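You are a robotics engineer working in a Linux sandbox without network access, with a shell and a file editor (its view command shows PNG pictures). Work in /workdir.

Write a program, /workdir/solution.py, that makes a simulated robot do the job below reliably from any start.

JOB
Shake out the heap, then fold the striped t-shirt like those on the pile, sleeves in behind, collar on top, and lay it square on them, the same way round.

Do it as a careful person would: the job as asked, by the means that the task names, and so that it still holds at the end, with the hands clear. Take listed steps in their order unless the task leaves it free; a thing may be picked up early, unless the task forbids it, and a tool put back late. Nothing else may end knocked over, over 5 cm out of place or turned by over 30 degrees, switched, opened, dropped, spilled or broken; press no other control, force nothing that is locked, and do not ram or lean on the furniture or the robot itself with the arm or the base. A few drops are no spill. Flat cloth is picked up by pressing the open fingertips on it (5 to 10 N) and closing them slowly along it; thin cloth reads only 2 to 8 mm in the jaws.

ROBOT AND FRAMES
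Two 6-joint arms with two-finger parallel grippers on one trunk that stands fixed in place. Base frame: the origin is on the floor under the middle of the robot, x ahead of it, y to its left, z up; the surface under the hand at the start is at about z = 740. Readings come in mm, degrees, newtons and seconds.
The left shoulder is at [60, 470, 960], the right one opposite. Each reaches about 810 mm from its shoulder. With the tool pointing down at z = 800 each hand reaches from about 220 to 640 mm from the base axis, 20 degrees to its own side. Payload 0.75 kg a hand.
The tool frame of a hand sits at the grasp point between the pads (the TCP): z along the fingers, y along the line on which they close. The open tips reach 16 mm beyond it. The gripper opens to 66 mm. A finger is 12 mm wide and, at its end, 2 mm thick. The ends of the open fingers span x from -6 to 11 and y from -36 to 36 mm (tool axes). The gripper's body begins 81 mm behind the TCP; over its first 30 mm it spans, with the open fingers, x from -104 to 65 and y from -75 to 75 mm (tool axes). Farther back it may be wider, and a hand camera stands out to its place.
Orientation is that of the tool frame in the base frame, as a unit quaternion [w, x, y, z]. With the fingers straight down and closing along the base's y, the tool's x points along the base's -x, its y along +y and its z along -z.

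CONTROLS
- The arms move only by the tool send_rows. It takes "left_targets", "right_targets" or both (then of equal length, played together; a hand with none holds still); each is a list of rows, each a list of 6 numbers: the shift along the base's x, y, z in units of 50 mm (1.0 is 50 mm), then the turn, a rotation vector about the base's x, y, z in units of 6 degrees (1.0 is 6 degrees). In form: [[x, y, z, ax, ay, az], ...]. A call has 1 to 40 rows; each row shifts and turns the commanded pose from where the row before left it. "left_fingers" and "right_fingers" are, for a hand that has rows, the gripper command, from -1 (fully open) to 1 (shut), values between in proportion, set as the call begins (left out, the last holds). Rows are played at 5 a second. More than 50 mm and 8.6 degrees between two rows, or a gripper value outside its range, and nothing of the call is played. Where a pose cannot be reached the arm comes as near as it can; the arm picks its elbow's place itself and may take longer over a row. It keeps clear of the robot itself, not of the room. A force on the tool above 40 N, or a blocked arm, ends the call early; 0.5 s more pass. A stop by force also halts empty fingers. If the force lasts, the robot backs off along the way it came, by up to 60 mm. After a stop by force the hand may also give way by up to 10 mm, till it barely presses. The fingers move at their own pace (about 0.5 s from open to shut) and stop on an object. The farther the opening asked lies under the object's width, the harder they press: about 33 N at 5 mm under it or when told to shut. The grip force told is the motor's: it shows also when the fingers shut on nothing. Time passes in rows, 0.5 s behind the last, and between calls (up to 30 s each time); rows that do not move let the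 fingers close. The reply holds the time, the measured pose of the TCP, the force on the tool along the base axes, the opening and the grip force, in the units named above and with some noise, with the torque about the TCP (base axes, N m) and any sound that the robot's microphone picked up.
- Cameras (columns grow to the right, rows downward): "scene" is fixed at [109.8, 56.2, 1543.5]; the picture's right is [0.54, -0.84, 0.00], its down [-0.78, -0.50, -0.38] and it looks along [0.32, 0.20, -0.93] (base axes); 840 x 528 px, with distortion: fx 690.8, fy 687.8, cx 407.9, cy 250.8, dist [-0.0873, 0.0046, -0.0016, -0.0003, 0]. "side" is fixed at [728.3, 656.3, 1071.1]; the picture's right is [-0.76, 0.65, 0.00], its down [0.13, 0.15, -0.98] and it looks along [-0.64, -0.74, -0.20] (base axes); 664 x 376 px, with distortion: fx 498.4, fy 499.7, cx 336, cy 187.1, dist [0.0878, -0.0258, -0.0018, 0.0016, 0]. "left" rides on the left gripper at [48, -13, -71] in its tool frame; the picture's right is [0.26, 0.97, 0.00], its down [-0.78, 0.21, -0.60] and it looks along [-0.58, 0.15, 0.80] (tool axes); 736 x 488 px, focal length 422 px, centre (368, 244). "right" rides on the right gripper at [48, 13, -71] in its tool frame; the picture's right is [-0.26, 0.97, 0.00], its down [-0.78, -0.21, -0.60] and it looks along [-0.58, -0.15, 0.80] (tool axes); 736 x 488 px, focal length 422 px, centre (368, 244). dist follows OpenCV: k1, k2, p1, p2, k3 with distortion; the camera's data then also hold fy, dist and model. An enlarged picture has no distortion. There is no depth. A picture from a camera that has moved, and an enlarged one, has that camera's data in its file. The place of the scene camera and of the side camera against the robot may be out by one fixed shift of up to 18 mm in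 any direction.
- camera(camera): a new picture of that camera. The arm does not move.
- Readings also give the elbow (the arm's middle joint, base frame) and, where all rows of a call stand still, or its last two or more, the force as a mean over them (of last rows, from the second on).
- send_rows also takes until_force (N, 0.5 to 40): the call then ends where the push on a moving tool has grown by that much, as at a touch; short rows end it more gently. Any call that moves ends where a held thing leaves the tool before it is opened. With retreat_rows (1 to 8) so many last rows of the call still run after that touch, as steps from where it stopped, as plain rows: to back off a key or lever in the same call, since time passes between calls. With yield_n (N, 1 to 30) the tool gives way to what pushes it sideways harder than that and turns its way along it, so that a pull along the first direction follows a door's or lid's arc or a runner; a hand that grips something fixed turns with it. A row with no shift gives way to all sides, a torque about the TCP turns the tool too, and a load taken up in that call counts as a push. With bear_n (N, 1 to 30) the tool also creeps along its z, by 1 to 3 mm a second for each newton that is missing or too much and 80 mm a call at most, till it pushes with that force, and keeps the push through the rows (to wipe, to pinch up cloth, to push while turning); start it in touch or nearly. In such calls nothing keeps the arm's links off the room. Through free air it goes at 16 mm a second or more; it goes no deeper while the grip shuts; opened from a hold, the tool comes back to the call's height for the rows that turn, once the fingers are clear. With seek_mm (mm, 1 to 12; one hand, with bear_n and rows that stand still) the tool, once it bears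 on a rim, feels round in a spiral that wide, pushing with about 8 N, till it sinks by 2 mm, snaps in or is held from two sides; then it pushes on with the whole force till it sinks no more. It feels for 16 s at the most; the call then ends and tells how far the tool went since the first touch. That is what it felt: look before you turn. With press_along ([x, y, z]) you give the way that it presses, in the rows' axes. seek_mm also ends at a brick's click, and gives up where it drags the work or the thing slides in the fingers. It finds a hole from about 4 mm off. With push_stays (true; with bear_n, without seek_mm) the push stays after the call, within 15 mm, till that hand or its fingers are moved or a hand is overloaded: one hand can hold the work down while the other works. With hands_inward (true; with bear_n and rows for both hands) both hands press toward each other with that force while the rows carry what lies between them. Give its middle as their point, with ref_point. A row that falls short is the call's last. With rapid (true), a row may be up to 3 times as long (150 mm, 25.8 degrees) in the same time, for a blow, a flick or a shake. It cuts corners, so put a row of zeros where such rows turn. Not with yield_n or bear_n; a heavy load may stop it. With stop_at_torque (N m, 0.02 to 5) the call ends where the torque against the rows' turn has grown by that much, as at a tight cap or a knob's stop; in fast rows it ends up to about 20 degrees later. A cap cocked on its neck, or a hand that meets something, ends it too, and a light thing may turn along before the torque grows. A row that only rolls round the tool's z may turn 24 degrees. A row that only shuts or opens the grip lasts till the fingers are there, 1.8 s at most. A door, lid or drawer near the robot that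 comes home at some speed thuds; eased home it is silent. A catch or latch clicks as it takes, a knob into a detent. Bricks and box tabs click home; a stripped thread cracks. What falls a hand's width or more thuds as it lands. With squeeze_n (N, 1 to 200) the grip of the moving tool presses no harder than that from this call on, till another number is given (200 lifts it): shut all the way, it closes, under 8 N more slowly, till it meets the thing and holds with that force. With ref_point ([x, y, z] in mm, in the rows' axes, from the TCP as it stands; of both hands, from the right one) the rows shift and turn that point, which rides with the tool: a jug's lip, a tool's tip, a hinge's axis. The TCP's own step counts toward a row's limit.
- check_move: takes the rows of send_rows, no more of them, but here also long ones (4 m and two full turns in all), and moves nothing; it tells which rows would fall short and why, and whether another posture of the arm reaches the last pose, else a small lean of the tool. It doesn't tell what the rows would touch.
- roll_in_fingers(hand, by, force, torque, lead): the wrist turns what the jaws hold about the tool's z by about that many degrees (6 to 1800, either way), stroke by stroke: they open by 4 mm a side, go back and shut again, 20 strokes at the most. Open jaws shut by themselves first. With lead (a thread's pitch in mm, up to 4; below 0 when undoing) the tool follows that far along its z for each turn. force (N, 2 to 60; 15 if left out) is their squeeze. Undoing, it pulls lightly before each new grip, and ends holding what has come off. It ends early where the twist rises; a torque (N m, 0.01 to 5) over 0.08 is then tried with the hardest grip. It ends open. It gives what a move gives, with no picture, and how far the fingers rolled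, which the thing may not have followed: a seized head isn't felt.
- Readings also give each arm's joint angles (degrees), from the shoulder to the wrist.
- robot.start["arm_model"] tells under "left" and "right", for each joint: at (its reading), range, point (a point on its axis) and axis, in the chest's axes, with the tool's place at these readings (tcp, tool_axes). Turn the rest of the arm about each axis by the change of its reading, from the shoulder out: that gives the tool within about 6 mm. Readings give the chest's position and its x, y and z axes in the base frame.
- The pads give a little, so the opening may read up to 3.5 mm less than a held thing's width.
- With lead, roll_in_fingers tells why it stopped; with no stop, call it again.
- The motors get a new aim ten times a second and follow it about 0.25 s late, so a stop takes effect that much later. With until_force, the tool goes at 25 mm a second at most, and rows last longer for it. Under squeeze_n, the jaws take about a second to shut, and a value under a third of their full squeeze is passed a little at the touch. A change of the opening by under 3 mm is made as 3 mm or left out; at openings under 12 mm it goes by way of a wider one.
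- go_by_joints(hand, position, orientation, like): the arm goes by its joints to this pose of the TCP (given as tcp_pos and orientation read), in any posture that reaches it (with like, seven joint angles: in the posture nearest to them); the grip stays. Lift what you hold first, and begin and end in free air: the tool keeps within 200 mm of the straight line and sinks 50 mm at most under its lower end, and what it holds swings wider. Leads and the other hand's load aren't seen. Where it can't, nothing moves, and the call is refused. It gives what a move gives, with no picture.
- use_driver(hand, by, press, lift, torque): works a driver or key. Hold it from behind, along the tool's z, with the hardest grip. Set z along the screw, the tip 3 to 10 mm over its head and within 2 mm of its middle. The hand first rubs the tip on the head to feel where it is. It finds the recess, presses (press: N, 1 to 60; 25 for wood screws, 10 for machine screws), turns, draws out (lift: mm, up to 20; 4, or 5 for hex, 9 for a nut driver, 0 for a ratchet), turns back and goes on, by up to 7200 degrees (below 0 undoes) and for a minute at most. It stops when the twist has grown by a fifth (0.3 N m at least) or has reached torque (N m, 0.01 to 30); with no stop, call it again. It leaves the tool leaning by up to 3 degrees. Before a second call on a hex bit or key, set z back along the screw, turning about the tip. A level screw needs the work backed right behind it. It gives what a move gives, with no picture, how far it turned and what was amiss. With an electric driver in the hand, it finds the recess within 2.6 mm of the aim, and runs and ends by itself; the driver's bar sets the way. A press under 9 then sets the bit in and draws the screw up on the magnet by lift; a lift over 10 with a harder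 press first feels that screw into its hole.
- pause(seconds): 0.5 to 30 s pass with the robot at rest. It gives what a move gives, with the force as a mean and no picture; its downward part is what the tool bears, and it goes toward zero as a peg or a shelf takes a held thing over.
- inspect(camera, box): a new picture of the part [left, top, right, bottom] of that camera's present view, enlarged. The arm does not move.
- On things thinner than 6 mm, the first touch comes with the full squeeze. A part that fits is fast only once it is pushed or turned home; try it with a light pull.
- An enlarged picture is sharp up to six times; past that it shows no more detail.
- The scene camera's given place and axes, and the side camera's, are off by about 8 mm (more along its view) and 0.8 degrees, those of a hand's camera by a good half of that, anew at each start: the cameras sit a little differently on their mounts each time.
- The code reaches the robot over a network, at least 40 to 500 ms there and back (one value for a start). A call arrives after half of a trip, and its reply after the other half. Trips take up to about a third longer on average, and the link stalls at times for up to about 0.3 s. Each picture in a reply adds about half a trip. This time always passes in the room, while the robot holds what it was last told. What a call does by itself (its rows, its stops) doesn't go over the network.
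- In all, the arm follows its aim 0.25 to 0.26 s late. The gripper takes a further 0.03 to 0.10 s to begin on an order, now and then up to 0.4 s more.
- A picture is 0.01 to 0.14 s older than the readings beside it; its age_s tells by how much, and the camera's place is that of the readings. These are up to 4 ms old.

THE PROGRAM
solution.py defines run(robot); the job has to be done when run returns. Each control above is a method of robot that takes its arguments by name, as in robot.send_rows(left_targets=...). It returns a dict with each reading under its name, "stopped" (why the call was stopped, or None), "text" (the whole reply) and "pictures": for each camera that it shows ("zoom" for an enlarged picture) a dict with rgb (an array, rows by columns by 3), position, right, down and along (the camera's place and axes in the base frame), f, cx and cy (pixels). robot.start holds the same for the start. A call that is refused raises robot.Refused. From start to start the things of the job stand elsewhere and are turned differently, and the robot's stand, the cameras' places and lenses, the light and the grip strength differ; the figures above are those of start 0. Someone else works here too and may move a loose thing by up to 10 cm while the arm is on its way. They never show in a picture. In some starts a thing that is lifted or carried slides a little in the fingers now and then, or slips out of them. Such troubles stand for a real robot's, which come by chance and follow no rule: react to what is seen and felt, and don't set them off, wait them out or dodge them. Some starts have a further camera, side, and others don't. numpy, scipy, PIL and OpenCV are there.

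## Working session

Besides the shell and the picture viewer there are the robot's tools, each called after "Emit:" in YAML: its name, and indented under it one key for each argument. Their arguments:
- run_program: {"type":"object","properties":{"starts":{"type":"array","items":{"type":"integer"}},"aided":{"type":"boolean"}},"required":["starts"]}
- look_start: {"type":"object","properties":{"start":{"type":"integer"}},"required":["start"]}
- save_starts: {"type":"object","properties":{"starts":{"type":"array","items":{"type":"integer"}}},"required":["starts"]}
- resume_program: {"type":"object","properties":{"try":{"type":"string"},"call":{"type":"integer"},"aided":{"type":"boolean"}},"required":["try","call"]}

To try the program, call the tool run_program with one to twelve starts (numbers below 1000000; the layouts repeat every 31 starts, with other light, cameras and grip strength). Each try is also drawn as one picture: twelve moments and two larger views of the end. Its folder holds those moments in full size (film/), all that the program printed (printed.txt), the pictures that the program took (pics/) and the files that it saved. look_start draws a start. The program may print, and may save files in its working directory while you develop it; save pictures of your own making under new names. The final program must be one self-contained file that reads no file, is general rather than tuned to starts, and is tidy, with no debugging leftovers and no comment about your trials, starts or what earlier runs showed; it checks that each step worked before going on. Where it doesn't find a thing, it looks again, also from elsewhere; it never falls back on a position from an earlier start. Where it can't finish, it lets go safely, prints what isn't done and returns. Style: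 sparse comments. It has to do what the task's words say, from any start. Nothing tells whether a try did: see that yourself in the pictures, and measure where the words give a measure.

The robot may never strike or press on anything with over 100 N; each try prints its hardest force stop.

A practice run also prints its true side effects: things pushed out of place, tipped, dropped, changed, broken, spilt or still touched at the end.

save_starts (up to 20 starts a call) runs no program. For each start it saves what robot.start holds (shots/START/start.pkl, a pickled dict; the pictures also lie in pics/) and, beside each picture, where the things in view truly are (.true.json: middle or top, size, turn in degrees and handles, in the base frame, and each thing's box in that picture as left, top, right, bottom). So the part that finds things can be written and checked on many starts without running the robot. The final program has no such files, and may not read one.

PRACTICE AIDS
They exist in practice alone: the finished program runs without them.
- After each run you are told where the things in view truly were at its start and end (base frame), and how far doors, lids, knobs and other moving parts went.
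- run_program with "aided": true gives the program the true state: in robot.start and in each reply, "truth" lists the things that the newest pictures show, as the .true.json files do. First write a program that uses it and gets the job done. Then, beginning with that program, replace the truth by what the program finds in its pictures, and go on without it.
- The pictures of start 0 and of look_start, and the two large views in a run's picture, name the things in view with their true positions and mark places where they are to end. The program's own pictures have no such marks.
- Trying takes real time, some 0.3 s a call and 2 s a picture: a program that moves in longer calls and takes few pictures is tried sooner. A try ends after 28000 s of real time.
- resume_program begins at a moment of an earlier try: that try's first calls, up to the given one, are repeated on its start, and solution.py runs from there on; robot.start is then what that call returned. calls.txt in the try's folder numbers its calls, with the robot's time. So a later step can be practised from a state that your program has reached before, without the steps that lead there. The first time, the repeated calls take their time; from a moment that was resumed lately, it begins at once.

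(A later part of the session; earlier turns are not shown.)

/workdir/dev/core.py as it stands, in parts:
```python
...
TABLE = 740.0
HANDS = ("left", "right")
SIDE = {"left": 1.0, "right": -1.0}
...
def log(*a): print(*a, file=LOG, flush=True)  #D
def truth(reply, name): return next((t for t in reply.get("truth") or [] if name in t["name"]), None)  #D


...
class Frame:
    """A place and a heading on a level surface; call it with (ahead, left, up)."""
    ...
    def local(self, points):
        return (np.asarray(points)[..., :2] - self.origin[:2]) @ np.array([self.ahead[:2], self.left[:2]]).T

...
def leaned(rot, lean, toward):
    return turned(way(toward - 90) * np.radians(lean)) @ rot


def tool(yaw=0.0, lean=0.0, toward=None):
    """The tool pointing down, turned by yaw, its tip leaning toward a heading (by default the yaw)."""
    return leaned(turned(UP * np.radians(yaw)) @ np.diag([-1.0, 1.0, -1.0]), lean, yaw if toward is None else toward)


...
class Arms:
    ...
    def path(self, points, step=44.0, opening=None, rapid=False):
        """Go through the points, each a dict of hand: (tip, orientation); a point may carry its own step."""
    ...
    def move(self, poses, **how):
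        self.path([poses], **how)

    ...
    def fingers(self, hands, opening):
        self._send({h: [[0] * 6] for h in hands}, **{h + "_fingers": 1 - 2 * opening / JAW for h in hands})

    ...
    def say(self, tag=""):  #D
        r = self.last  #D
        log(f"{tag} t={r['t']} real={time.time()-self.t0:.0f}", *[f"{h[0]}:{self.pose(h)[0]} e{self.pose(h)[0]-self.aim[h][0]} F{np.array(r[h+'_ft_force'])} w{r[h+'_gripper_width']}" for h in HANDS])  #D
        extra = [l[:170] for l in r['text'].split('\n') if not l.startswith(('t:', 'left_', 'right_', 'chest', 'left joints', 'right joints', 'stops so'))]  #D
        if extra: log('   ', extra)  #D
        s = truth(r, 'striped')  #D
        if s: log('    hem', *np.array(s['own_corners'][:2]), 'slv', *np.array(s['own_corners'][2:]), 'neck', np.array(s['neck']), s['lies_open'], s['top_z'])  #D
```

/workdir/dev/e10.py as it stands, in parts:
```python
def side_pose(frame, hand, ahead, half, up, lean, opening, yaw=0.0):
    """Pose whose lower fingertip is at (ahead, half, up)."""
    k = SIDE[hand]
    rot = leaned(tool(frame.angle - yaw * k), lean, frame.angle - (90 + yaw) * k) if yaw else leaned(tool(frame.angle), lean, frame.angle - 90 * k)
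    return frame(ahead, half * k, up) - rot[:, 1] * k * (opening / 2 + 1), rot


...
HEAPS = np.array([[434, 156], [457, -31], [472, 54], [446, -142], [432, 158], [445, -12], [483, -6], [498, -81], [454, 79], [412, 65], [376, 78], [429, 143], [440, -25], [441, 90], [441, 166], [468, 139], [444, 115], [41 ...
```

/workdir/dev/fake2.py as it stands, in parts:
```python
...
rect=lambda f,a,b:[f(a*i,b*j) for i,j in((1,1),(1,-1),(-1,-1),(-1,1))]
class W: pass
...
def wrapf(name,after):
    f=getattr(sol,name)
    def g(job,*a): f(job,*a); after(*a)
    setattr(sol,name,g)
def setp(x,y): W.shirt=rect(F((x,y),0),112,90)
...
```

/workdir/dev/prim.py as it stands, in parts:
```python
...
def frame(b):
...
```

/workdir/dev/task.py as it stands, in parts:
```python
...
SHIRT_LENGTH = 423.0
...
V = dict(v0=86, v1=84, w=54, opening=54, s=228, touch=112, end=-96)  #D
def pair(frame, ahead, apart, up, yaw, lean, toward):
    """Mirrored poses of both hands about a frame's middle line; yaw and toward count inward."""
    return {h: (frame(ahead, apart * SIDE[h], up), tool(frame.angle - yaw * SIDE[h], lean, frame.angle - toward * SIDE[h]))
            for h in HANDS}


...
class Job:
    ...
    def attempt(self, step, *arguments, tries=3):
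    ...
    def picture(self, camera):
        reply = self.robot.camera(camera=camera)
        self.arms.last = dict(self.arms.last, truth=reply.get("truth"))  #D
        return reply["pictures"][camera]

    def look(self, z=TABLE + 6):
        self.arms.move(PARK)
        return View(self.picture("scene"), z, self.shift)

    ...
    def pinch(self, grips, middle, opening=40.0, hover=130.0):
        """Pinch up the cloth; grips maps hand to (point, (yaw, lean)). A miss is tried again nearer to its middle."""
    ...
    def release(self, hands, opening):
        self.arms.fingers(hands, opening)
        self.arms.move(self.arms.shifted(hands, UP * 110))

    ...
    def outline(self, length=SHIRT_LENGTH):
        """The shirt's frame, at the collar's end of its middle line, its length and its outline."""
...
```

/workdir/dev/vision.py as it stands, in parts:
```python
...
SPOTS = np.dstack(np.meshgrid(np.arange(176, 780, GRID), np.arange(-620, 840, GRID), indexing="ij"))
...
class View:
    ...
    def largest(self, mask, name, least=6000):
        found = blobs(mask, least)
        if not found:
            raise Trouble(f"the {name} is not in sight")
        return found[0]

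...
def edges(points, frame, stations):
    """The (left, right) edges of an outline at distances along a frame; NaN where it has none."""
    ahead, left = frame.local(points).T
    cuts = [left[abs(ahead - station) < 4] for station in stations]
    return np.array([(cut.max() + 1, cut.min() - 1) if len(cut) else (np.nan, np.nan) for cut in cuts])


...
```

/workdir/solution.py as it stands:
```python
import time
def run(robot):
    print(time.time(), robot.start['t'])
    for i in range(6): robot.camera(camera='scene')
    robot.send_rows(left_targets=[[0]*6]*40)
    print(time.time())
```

Emit:
resume_program:
  try: "019_start20"
  call: 3

```text
start 20: the program ran to its end; ended at 17 s after 7 calls; force stops 0; side effects: none; picture: runs/020_start20/film.png
truly, at the start (base frame, mm): striped t-shirt middle [371.0, 9.0, 772.0], its own corners (two of the hem, then the upper outer ends) [[292.0, 14.0, 741.0], [365.0, 13.0, 741.0], [408.0, -95.0, 741.0], [326.0, 92.0, 741.0]], the middle of its top edge [452.0, -24.0, 745.0], 20% lying open; yo-yo middle [240.0, -320.0, 755.0], turned 90.0 degrees; folded red t-shirt middle [396.0, 425.0, 801.0], turned -99.0 degrees; green shorts middle [423.0, -419.0, 768.0], its own corners (two of the hem, then the upper outer ends) [[377.0, -402.0, 741.0], [404.0, -511.0, 741.0], [454.0, -472.0, 743.0], [471.0, -435.0, 741.0]], the middle of its top edge [543.0, -430.0, 756.0], 25% lying open; folded grey t-shirt middle [399.0, 414.0, 780.0], turned -99.0 degrees; folded yellow t-shirt middle [399.0, 425.0, 759.0], turned -100.0 degrees; whistle middle [213.0, -441.0, 749.0], turned -98.0 degrees; t-shirt board middle [399.0, 424.0, 744.0], turned -99.0 degrees
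truly, at the end (base frame, mm): striped t-shirt middle [371.0, 9.0, 772.0], its own corners (two of the hem, then the upper outer ends) [[292.0, 14.0, 741.0], [365.0, 13.0, 741.0], [408.0, -95.0, 741.0], [326.0, 92.0, 741.0]], the middle of its top edge [452.0, -24.0, 745.0], 20% lying open; yo-yo middle [240.0, -320.0, 755.0], turned 90.0 degrees; green shorts middle [423.0, -419.0, 768.0], its own corners (two of the hem, then the upper outer ends) [[377.0, -402.0, 741.0], [404.0, -511.0, 741.0], [454.0, -472.0, 743.0], [471.0, -435.0, 741.0]], the middle of its top edge [543.0, -430.0, 756.0], 25% lying open; folded grey t-shirt middle [399.0, 414.0, 780.0], turned -99.0 degrees; folded red t-shirt middle [396.0, 425.0, 801.0], turned -99.0 degrees; folded yellow t-shirt middle [399.0, 425.0, 759.0], turned -100.0 degrees; t-shirt board middle [399.0, 424.0, 744.0], turned -99.0 degrees; whistle middle [213.0, -441.0, 749.0], turned -98.0 degrees
1798362138.7661233 7.3
1798362154.4491751
```

Emit:
resume_program:
  try: "019_start21"
  call: 3

```text
start 21: the program ran to its end; ended at 18 s after 7 calls; force stops 0; side effects: none; picture: runs/021_start21/film.png
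truly, at the start (base frame, mm): striped t-shirt middle [421.0, -4.0, 772.0], its own corners (two of the hem, then the upper outer ends) [[343.0, -18.0, 741.0], [414.0, -2.0, 741.0], [481.0, -97.0, 741.0], [358.0, 66.0, 741.0]], the middle of its top edge [507.0, -17.0, 745.0], 21% lying open; yo-yo middle [240.0, -320.0, 755.0], turned 90.0 degrees; folded red t-shirt middle [380.0, 468.0, 801.0], turned -120.0 degrees; folded grey t-shirt middle [379.0, 466.0, 780.0], turned -120.0 degrees; green shorts middle [423.0, -419.0, 768.0], its own corners (two of the hem, then the upper outer ends) [[377.0, -402.0, 741.0], [404.0, -511.0, 741.0], [454.0, -472.0, 743.0], [471.0, -435.0, 741.0]], the middle of its top edge [543.0, -430.0, 756.0], 25% lying open; folded yellow t-shirt middle [382.0, 467.0, 759.0], turned -121.0 degrees; t-shirt board middle [382.0, 465.0, 744.0], turned -120.0 degrees; whistle middle [213.0, -441.0, 749.0], turned -98.0 degrees
truly, at the end (base frame, mm): striped t-shirt middle [421.0, -4.0, 772.0], its own corners (two of the hem, then the upper outer ends) [[343.0, -18.0, 741.0], [414.0, -2.0, 741.0], [481.0, -97.0, 741.0], [358.0, 66.0, 741.0]], the middle of its top edge [507.0, -17.0, 745.0], 21% lying open; green shorts middle [423.0, -419.0, 768.0], its own corners (two of the hem, then the upper outer ends) [[377.0, -402.0, 741.0], [404.0, -511.0, 741.0], [454.0, -472.0, 743.0], [471.0, -435.0, 741.0]], the middle of its top edge [543.0, -430.0, 756.0], 25% lying open; yo-yo middle [240.0, -320.0, 755.0], turned 90.0 degrees; folded grey t-shirt middle [379.0, 466.0, 780.0], turned -120.0 degrees; folded red t-shirt middle [380.0, 468.0, 801.0], turned -120.0 degrees; folded yellow t-shirt middle [382.0, 467.0, 759.0], turned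 -121.0 degrees; t-shirt board middle [382.0, 465.0, 744.0], turned -120.0 degrees; whistle middle [213.0, -441.0, 749.0], turned -98.0 degrees
1798362215.300212 7.8
1798362231.6377525
```

```bash
cd /workdir; for s in 2 5 6 8 9 10 13 17 20 21 22 28; do echo $s $(grep -E '^(in|grasped|over|placed|moved|again|!!) ' runs/019_start$s/log.txt | awk '{printf "%s ", $1; if($1=="grasped") {for(i=1;i<=NF;i++) if($i~/^w/) printf "%s ",$i}}'); done; SC=0.5 python3 dev/show2.py 019 2,5,8,9,13,28 far:side,crossed,crossed:side,over:side,moved,moved:side 1
```

```text
2 in grasped w4.4 w3.4 over placed moved !!
5 in grasped w4.3 w5.1 over placed moved !!
6 !!
8 in grasped w4.8 w3.3 over placed moved !!
9 !!
10 !!
13 !!
17 in grasped w3.4 w3.6 over placed moved in grasped w3.4 w3.2 over placed again
20 !!
21 !!
22 !!
28 in grasped w2.2 w4.0 !!
```

View /workdir/view/m.jpg

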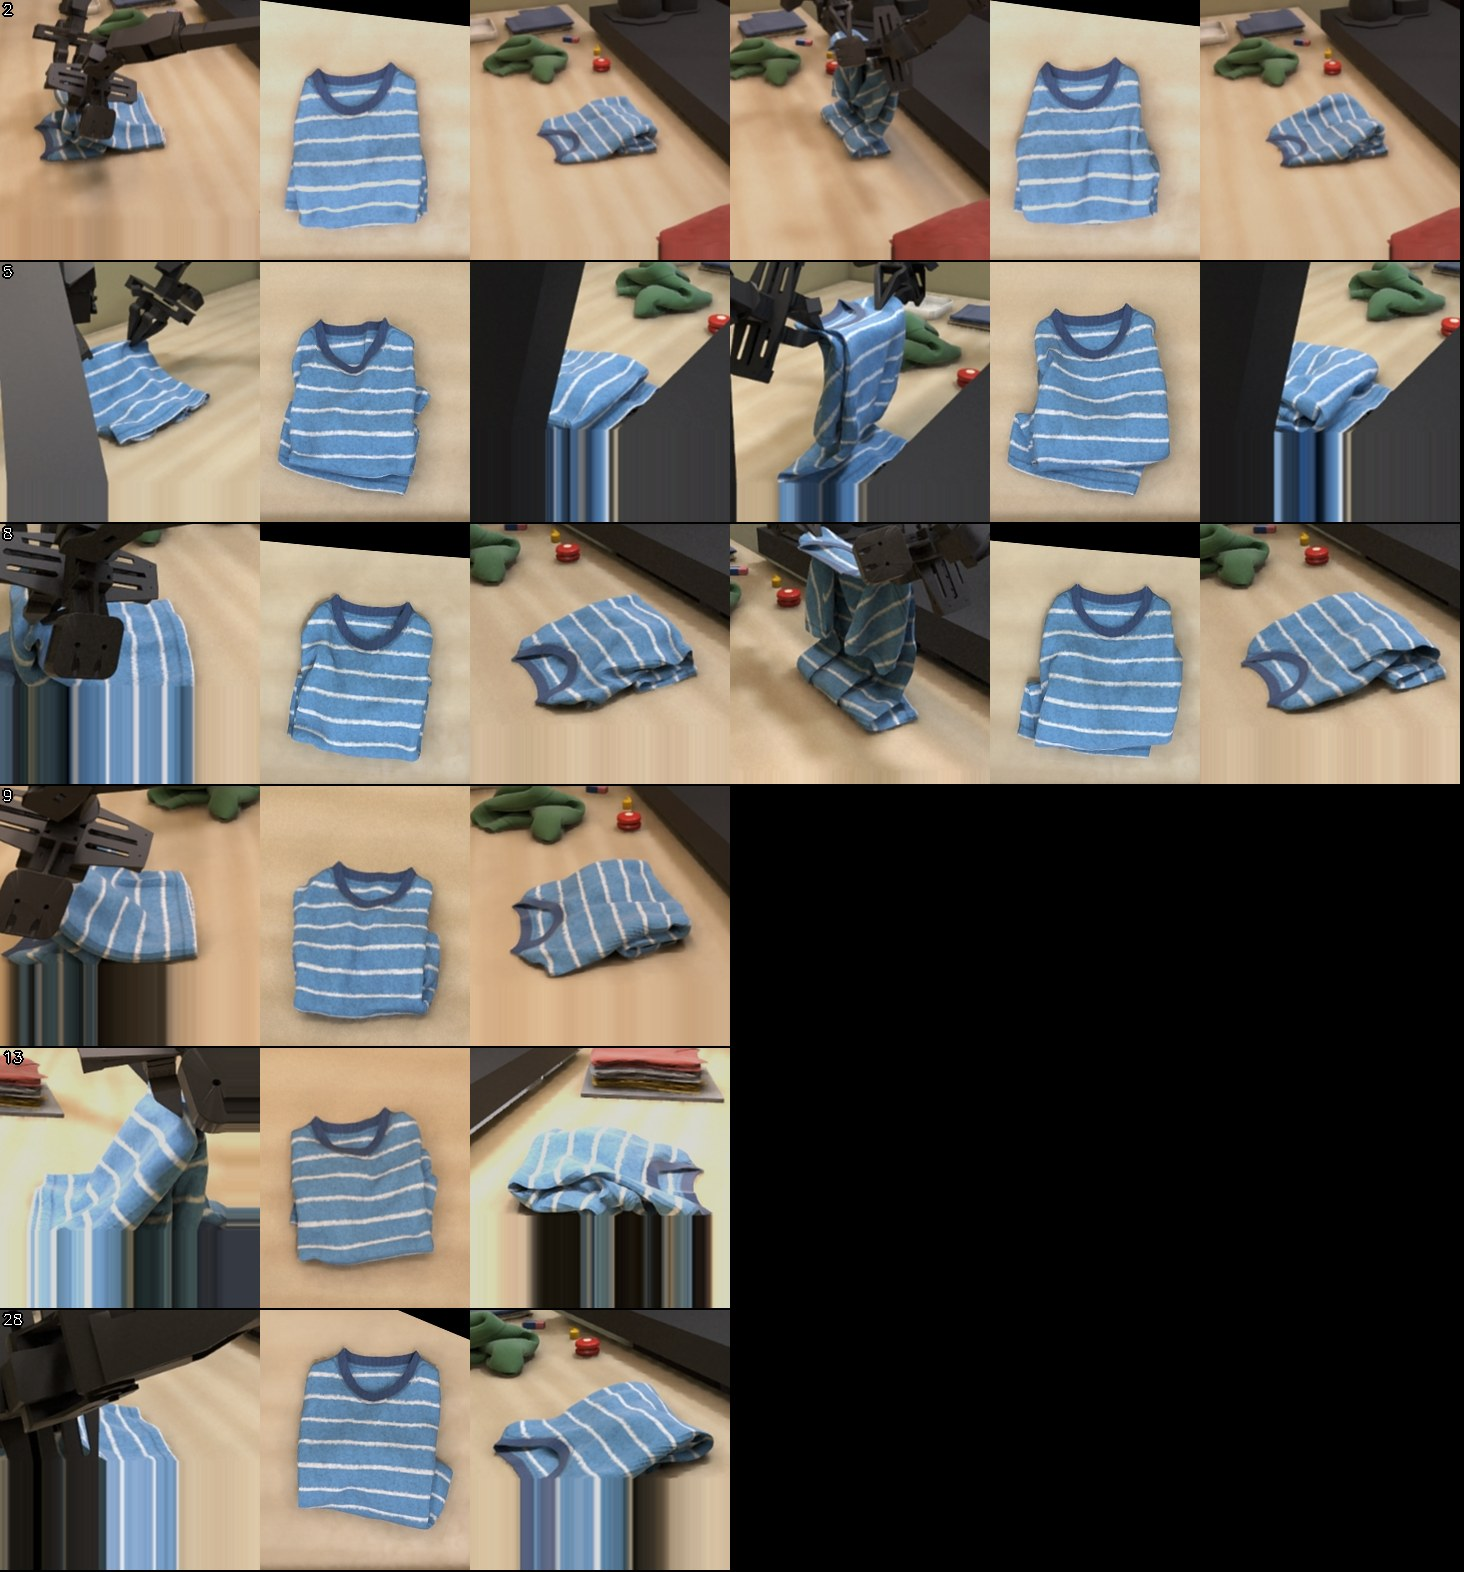

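```bash
cd /workdir
cat > dev/e11.py <<'E'


def side_pose(frame, hand, ahead, half, up, lean, opening=0):
    """Pose whose lower fingertip is at (ahead, half, up)."""
    k = SIDE[hand]
    rot = leaned(tool(frame.angle), lean, frame.angle - 90 * k)
    return frame(ahead, half * k, up) - rot[:, 1] * k * opening / 2, rot


def sides(frame, ahead, half, up, lean, opening=0):
    return {h: side_pose(frame, h, ahead, half, up, lean, opening) for h in HANDS}


def straddle(job, F, half, lean, g, touch, final):
    a = job.arms
    at = lambda out, up: sides(F, 0, half + out, up, lean, g)
    deep = -6 - g / 2 * np.sin(np.radians(lean))
    a.path([at(touch, 130), at(touch, 14), dict(at(touch, -2), step=10), dict(at(final, -2), step=10), dict(at(final, deep), step=10)], opening=g); a.say('in')
    a.fingers(HANDS, 0); a.say('grasped')
    return half + final - g / 2 * np.cos(np.radians(lean))


def side(job, tag):
    job.arms.say(tag)
    try: job.picture('side')
    except job.robot.Refused: pass


def snap(job, tag):
    job.look(TABLE + 12); side(job, tag)


def across(job, s, length):
    F, length, points = job.outline(length)
    l, r = edges(points, F, [-s - 10, -s, -s + 10]).mean(axis=0)
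    F = Frame(F(-s, (l + r) / 2), F.angle); log('  across', F, 'len', length, 'half', (l - r) / 2)
    return F, (l - r) / 2


def unclamp(job, T, s, w, lean):
    a = job.arms
    a.fingers(HANDS, 30)
    a.path([dict(sides(T, s, w + 40, 24, lean), step=15), sides(T, s, w + 65, 130, lean)])


def s2(job, G, lean):
    a = job.arms
    F, half = across(job, 62, SHIRT_LENGTH); a.say('strip')
    w = straddle(job, F, half, *G) + 3
    T = Frame((375, 0), 0)
    a.path([sides(F, -5, w, 40, G[0]), sides(F, -50, w, 200, lean), sides(T, 110, w, 390, lean)], step=35); side(job, 'over')
    a.path([sides(T, 100, w, 372, lean), sides(T, -88, w, 190, lean)], step=30); side(job, 'far')
    a.path([sides(T, -40, w, 160, lean), sides(T, 20, w, 105, 50), sides(T, 52, w, 32, 40), sides(T, 50, w, 16, 40)], step=25); a.say('placed')
    unclamp(job, T, 50, w, 40)


def carry(job, G, s, T):
    a = job.arms
    F, half = across(job, s, 225)
    w = straddle(job, F, half, *G) + 3
    e = 112 - s
    a.path([sides(F, 0, w, 35, G[0]), sides(F, -40, w, 130, 55), sides(F, -60, w, 215, 60)], step=30)
    a.move(sides(T, -92, w, 205, 60), step=30); side(job, 'held')
    a.path([sides(T, -92, w, 225 - s, 60), sides(T, e - 60, w, 95, 60), sides(T, e + 4, w, 36, 40), sides(T, e, w, 20, 40)], step=25); a.say('placed')
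    unclamp(job, T, e, w, 40)


def tuck(job, kind, G):
    a = job.arms
    def hold(F, half):
        if kind == 'top':
            job.pinch({"left": (F(0, 54), (F.angle + 90, -12)), "right": (F(0, -54), (F.angle - 90, -20))}, F(), opening=40)
            return lambda x, up: pair(F, x, 56, up, -80, 24, 80)
        w = straddle(job, F, half, *G) + 3
        return lambda x, up: sides(F, x, w, up, 40)
    def drop(F, x, at):
        if kind == 'top': job.release(HANDS, 26)
        else: unclamp(job, F, x, F.local(a.aim['left'][0])[1], 40)
    S, length, points = job.outline(); a.say('strip')
    hem = S.origin[0] - length
    l, r = edges(points, S, [-length + 75, -length + 85, -length + 95]).mean(axis=0)
    F = Frame(S(-length + 85, (l + r) / 2), S.angle); d = 355 - F.origin[0]
    at = hold(F, (l - r) / 2)
    a.path([at(30, 60), at(d + 80, 112), at(d + 85, 92), at(d + 40, 48), at(d, 18)], step=30); a.say('tucked')
    drop(F, d, at); snap(job, 'far')
    points = SPOTS[(v := job.look()).largest(v.shirt, 'shirt')]
    near = np.percentile(F.local(points)[:, 0], 1); log('  near', F(near))
    l, r = edges(points, F, [near + 105, near + 115, near + 125]).mean(axis=0)
    F = Frame(F(near + 112, (l + r) / 2), F.angle)
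    at = hold(F, (l - r) / 2); e = max(-205, 250 - F.origin[0])
    a.path([at(-18, 62), at(-85, 112), at(-150, 95), at(e + 10, 48), at(e, 20)], step=28); a.say('rolled')
    drop(F, e, at)


def run(robot):
    job = Job(robot)
    t = truth(robot.start, 'striped'); lay = int(np.linalg.norm(HEAPS - t['centre'][:2], axis=1).argmin()) if t else 0
    kind, v0, G, G2, s = BY.get(lay, BY[2]); log('variant', kind, v0, G, G2, s); V['v0'] = v0
    try:
        job.attempt(job.shake_out); job.attempt(job.spread)
        for hand in HANDS: job.attempt(job.fold_side, hand)
        if kind == 's2': s2(job, G, 60)
        else: tuck(job, kind, G)
        snap(job, 'crossed')
        carry(job, G2, s, Frame((390, 0), 0)); snap(job, 'moved')
    except Exception:
        import traceback; log(traceback.format_exc()); print('EXC', traceback.format_exc().split('\n')[-2])
A, B = (14, 62, 15, 13), (20, 58, 22, 4)
BY = {2: ('s2', 86, A, B, 85), 5: ('s2', 86, B, A, 85), 8: ('s2', 74, A, A, 100), 6: ('s2', 74, B, B, 100), 10: ('s2', 80, A, B, 75), 13: ('s2', 80, B, A, 75),
      9: ('top', 86, A, A, 85), 17: ('top', 80, A, B, 85), 20: ('top', 80, A, B, 100), 28: ('side', 86, A, B, 85), 21: ('side', 80, B, A, 85), 22: ('side', 80, A, A, 100)}
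E
tail -1 dev/e10.py >> dev/e11.py; cat dev/core.py dev/vision.py dev/task.py dev/e11.py > solution.py; python3 -m py_compile solution.py; sed -n 1,200p dev/fake2.py
```

```text
"""Kinematic dry run of the real task code with synthetic masks: reach, joint limits, gaps, push planning."""
import pickle, json, sys, glob, numpy as np, importlib.util, os, cv2
from scipy.spatial.transform import Rotation as Rot
os.chdir('/tmp')
spec=importlib.util.spec_from_file_location('sol','/workdir/solution.py'); sol=importlib.util.module_from_spec(spec); spec.loader.exec_module(sol)
F=sol.Frame; qm=lambda q:Rot.from_quat([q[1],q[2],q[3],q[0]]).as_matrix()
O=np.array([(65,15),(20,75),(-20,75),(-104,10),(-104,-10),(-20,-75),(20,-75),(65,-15)],float)
O=np.concatenate([O+(np.roll(O,-1,0)-O)*f for f in (0,1/3,2/3)])
BOX=np.array([[x,y,z] for z in (-81,-111) for x,y in O]+[[0,0,z] for z in (16,-30,-160,-200)])
def rolls(h,tip,R):
    w=tip-R[:,2]*215.7-sol.shoulder(h); out,d=np.hypot(*w[:2]),min(605,np.linalg.norm(w))
    t=np.arctan2(out,w[2])-np.arccos(np.clip((305.9**2+d*d-300**2)/(2*305.9*d),-1,1)); r=sol.unit([w[0],w[1],0])
    f=sol.unit(w-305.9*(np.sin(t)*r+np.cos(t)*sol.UP)); n=np.cross(sol.UP,r); a=sol.unit(np.cross(f,R[:,2]))
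    ang=lambda u,v,ax:np.degrees(np.arctan2(np.cross(u,v)@ax,u@v))
    return ang(n,a,f),ang(a,R[:,1],R[:,2]),np.degrees(np.arccos(f@R[:,2]))
def poly(pts):
    m=np.zeros(sol.SPOTS.shape[:2],'u1'); p=np.array(pts)[:,:2]; cv2.fillPoly(m,[np.stack([(p[:,1]+620)/2,(p[:,0]-176)/2],1).round().astype('i4')],1); return m>0
rect=lambda f,a,b:[f(a*i,b*j) for i,j in((1,1),(1,-1),(-1,-1),(-1,1))]
class W: pass
class FV(sol.View):
    def __init__(s,pic,z,shift=0):
        s.shirt=poly(W.shirt if W.shirt is not None else rect(W.pile,112,98)); s.red=poly(rect(W.pile,114,94))&~s.shirt; s.green=poly([(406,W.tip),(300,W.tip-150),(520,W.tip-150)])
        s.inside=s.known=np.ones_like(s.red); s.light=s.red*0.
sol.View=FV
class R:
    class Refused(Exception): pass
    def __init__(s,n):
        s.start=pickle.load(open(f'/workdir/shots/{n}/start.pkl','rb')); T={}
        for k in (n,n+31):
            for f in glob.glob(f'/workdir/shots/{k}/pics/*.true.json'):
                for t in json.load(open(f))['things']: T[t['name']]=t
        p=T.get('t-shirt board',dict(centre=[380,430],yaw=-90)); W.pile=W.home=F(p['centre'],p['yaw']+90); W.tip=max(c[1] for c in T['green shorts']['corners']) if 'green shorts' in T else -285
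        s.start['truth']=list(T.values()); h=T['striped t-shirt']; c=np.array(h['centre']); A,B=[np.array(q)+sol.unit(q-c)*12 for q in h['own_corners'][2:]]; n_=np.cross(sol.UP,sol.unit(B-A))
        W.shirt=[A,c+n_*85,B,c-n_*85]; s.st=dict(s.start); s.n=0; s.msgs=[]; s.pushes=0; s.rel=0; s.prev={}
    def camera(s,camera): return dict(pictures={camera:None})
    def go_by_joints(s,**k): return s.st
    def send_rows(s,**k):
        st=dict(s.st); s.n+=1
        P={h:(np.array(st[h+'_tcp_pos']),qm(st[h+'_orientation'])) for h in sol.HANDS}
        n=max(len(k.get(h+'_targets',[])) for h in sol.HANDS); assert n<=40
        bad={}
        def note(key,val,lim,*info):
            if val<lim and (key not in bad or val<bad[key][0]): bad[key]=(round(val),*info)
        for i in range(n):
            for h in sol.HANDS:
                rows=k.get(h+'_targets')
                if not rows: continue
                r=np.array(rows[i]); lim=3 if k.get('rapid') else 1; p,Rm=P[h]
                assert np.linalg.norm(r[:3])<=lim+1e-6 and np.linalg.norm(r[3:])*6<=8.6*lim,r
                p=p+r[:3]*50; Rm=Rot.from_rotvec(r[3:]*6,degrees=True).as_matrix()@Rm; P[h]=p,Rm; tip=p+Rm[:,2]*16; at=(h[0],*[int(v) for v in tip],'lean',round(np.degrees(np.arccos(min(1,-Rm[2,2])))))
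                note('margin',sol.margin(h,tip,Rm),8,*at); note('plate',sol.base_gap(tip,Rm),-1,*at); B=p+BOX[:48]@Rm.T; note('low',B[:,2].min(),756,*at)
                j5,j7,j6=rolls(h,tip,Rm); note('j7',175-abs(j7),6,*at); note('j5',120-abs(j5),0,*at); note('j6',j6,8,*at)
                if s.pushes==0 or not W.pushing:
                    L=abs(W.pile.local(B))-(115,95); note('pile',np.maximum(L.max(1),B[:,2]-811).min(),4,*at)
            A,B=[p+BOX@Rm.T for p,Rm in P.values()]; note('gap',np.linalg.norm(A[:,None]-B,axis=2).min(),26)
        if bad: s.msgs.append((s.n,[f.function for f in __import__('inspect').stack()[2:7] if f.function not in('path','move','run','<module>')],bad))
        for h,(p,Rm) in P.items():
            q=Rot.from_matrix(Rm).as_quat(); st[h+'_tcp_pos']=list(p); st[h+'_orientation']=[q[3],*q[:3]]
            if h+'_fingers' in k: st[h+'_gripper_width']=max(4,(1-k[h+'_fingers'])*33)
        st['t']+=n*0.2+0.6; s.st=st; return st
W.pushing=False
pb=sol.Job.push_board
def push(self,*a,**k):
    self.robot.pushes+=1; W.pushing=True; pb(self,*a,**k); f=self.pile; W.pushing=False; e=np.random.randn(3)*(3,3,2); W.pile=F(f.origin[:2]+e[:2],f.angle+e[2]); self.robot.track.append(W.pile)
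sol.Job.push_board=push
rl=sol.Job.release
def release(self,hands,opening):
    y=np.mean([self.arms.aim[h][0][1] for h in hands]); who=sys._getframe(1).f_code.co_name
    if len(hands)==1: d=self.arms.aim[hands[0]][0]-W.shirt[0]; d[2]=0; W.shirt=[W.shirt[0]+d*1.3]+[p+d*.5 for p in W.shirt[1:]]
    elif who=='shake_out': W.shirt=[(250,y+155),(250,y-155),(480,y-160),(530,y-225),(530,y+225),(480,y+160)]
    elif who=='spread': W.y=y; W.sides={1:161,-1:161}; W.shirt=[(210,y+161),(210,y-161),(633,y-161),(633,y+161)]
    elif who=='fold_side': W.sides[1 if y>W.y else -1]=87; W.shirt=[(210,W.y+W.sides[1]),(210,W.y-W.sides[-1]),(633,W.y-W.sides[-1]),(633,W.y+W.sides[1])]
    elif who=='stack': W.shirt=None
    rl(self,hands,opening)
sol.Job.release=release
def wrapf(name,after):
    f=getattr(sol,name)
    def g(job,*a): f(job,*a); after(*a)
    setattr(sol,name,g)
def setp(x,y): W.shirt=rect(F((x,y),0),112,90)
if hasattr(sol,'peel'):
    wrapf('peel',lambda h,far,end,kind:setp(end+100,W.y)); wrapf('carry',lambda t,*a:setp(*t.origin[:2]))
for n in (map(int,sys.argv[1:]) if sys.argv[1:] else range(31)):
    r=R(n); r.track=[]; sol.run(r); print(n,'calls',r.n,'t',round(r.st['t']),W.home,r.track if len(sys.argv)>1 else (len(r.track),W.pile))
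    for m in r.msgs: print('    ',*m)
```

```bash
cd /workdir; python3 - <<'E'
s=open('dev/fake2.py').read()
s=s.replace("for n in (map(int","""if hasattr(sol,'s2'):
    wrapf('s2',lambda *a:setp(375,0)); wrapf('tuck',lambda *a:setp(360,0)); wrapf('carry',lambda G,s,t:setp(*t.origin[:2]))
    sn=sol.snap
    def snap(job,tag):
        if tag=='far': W.shirt=rect(F((520,0),0),170,90)
        sn(job,tag)
    sol.snap=snap
for n in (map(int""")
open('dev/fake2.py','w').write(s)
E
python3 dev/fake2.py 2 5 9 28 21
```

```text
2 calls 52 t 118 (315,447 @6.0) []
5 calls 52 t 118 (375,437 @-5.0) []
9 calls 57 t 126 (346,408 @-9.0) []
     45 ['_send', 'tuck', 'g'] {'plate': (-2, 'l', 259, 55, 760, 'lean', 24)}
     46 ['_send', 'fingers', 'release', 'release', 'drop'] {'plate': (-2, 'l', 259, 55, 760, 'lean', 24)}
28 calls 57 t 128 (336,419 @29.0) []
21 calls 57 t 128 (382,465 @-30.0) []
```

```bash
cd /workdir; sed -i 's/pair(F, x, 56, up, -80, 24, 80)/pair(F, x, 56, up, -85, 24, 92)/' dev/e11.py; cat dev/core.py dev/vision.py dev/task.py dev/e11.py > solution.py; python3 dev/fake2.py 9
```

```text
9 calls 57 t 126 (346,408 @-9.0) []
```

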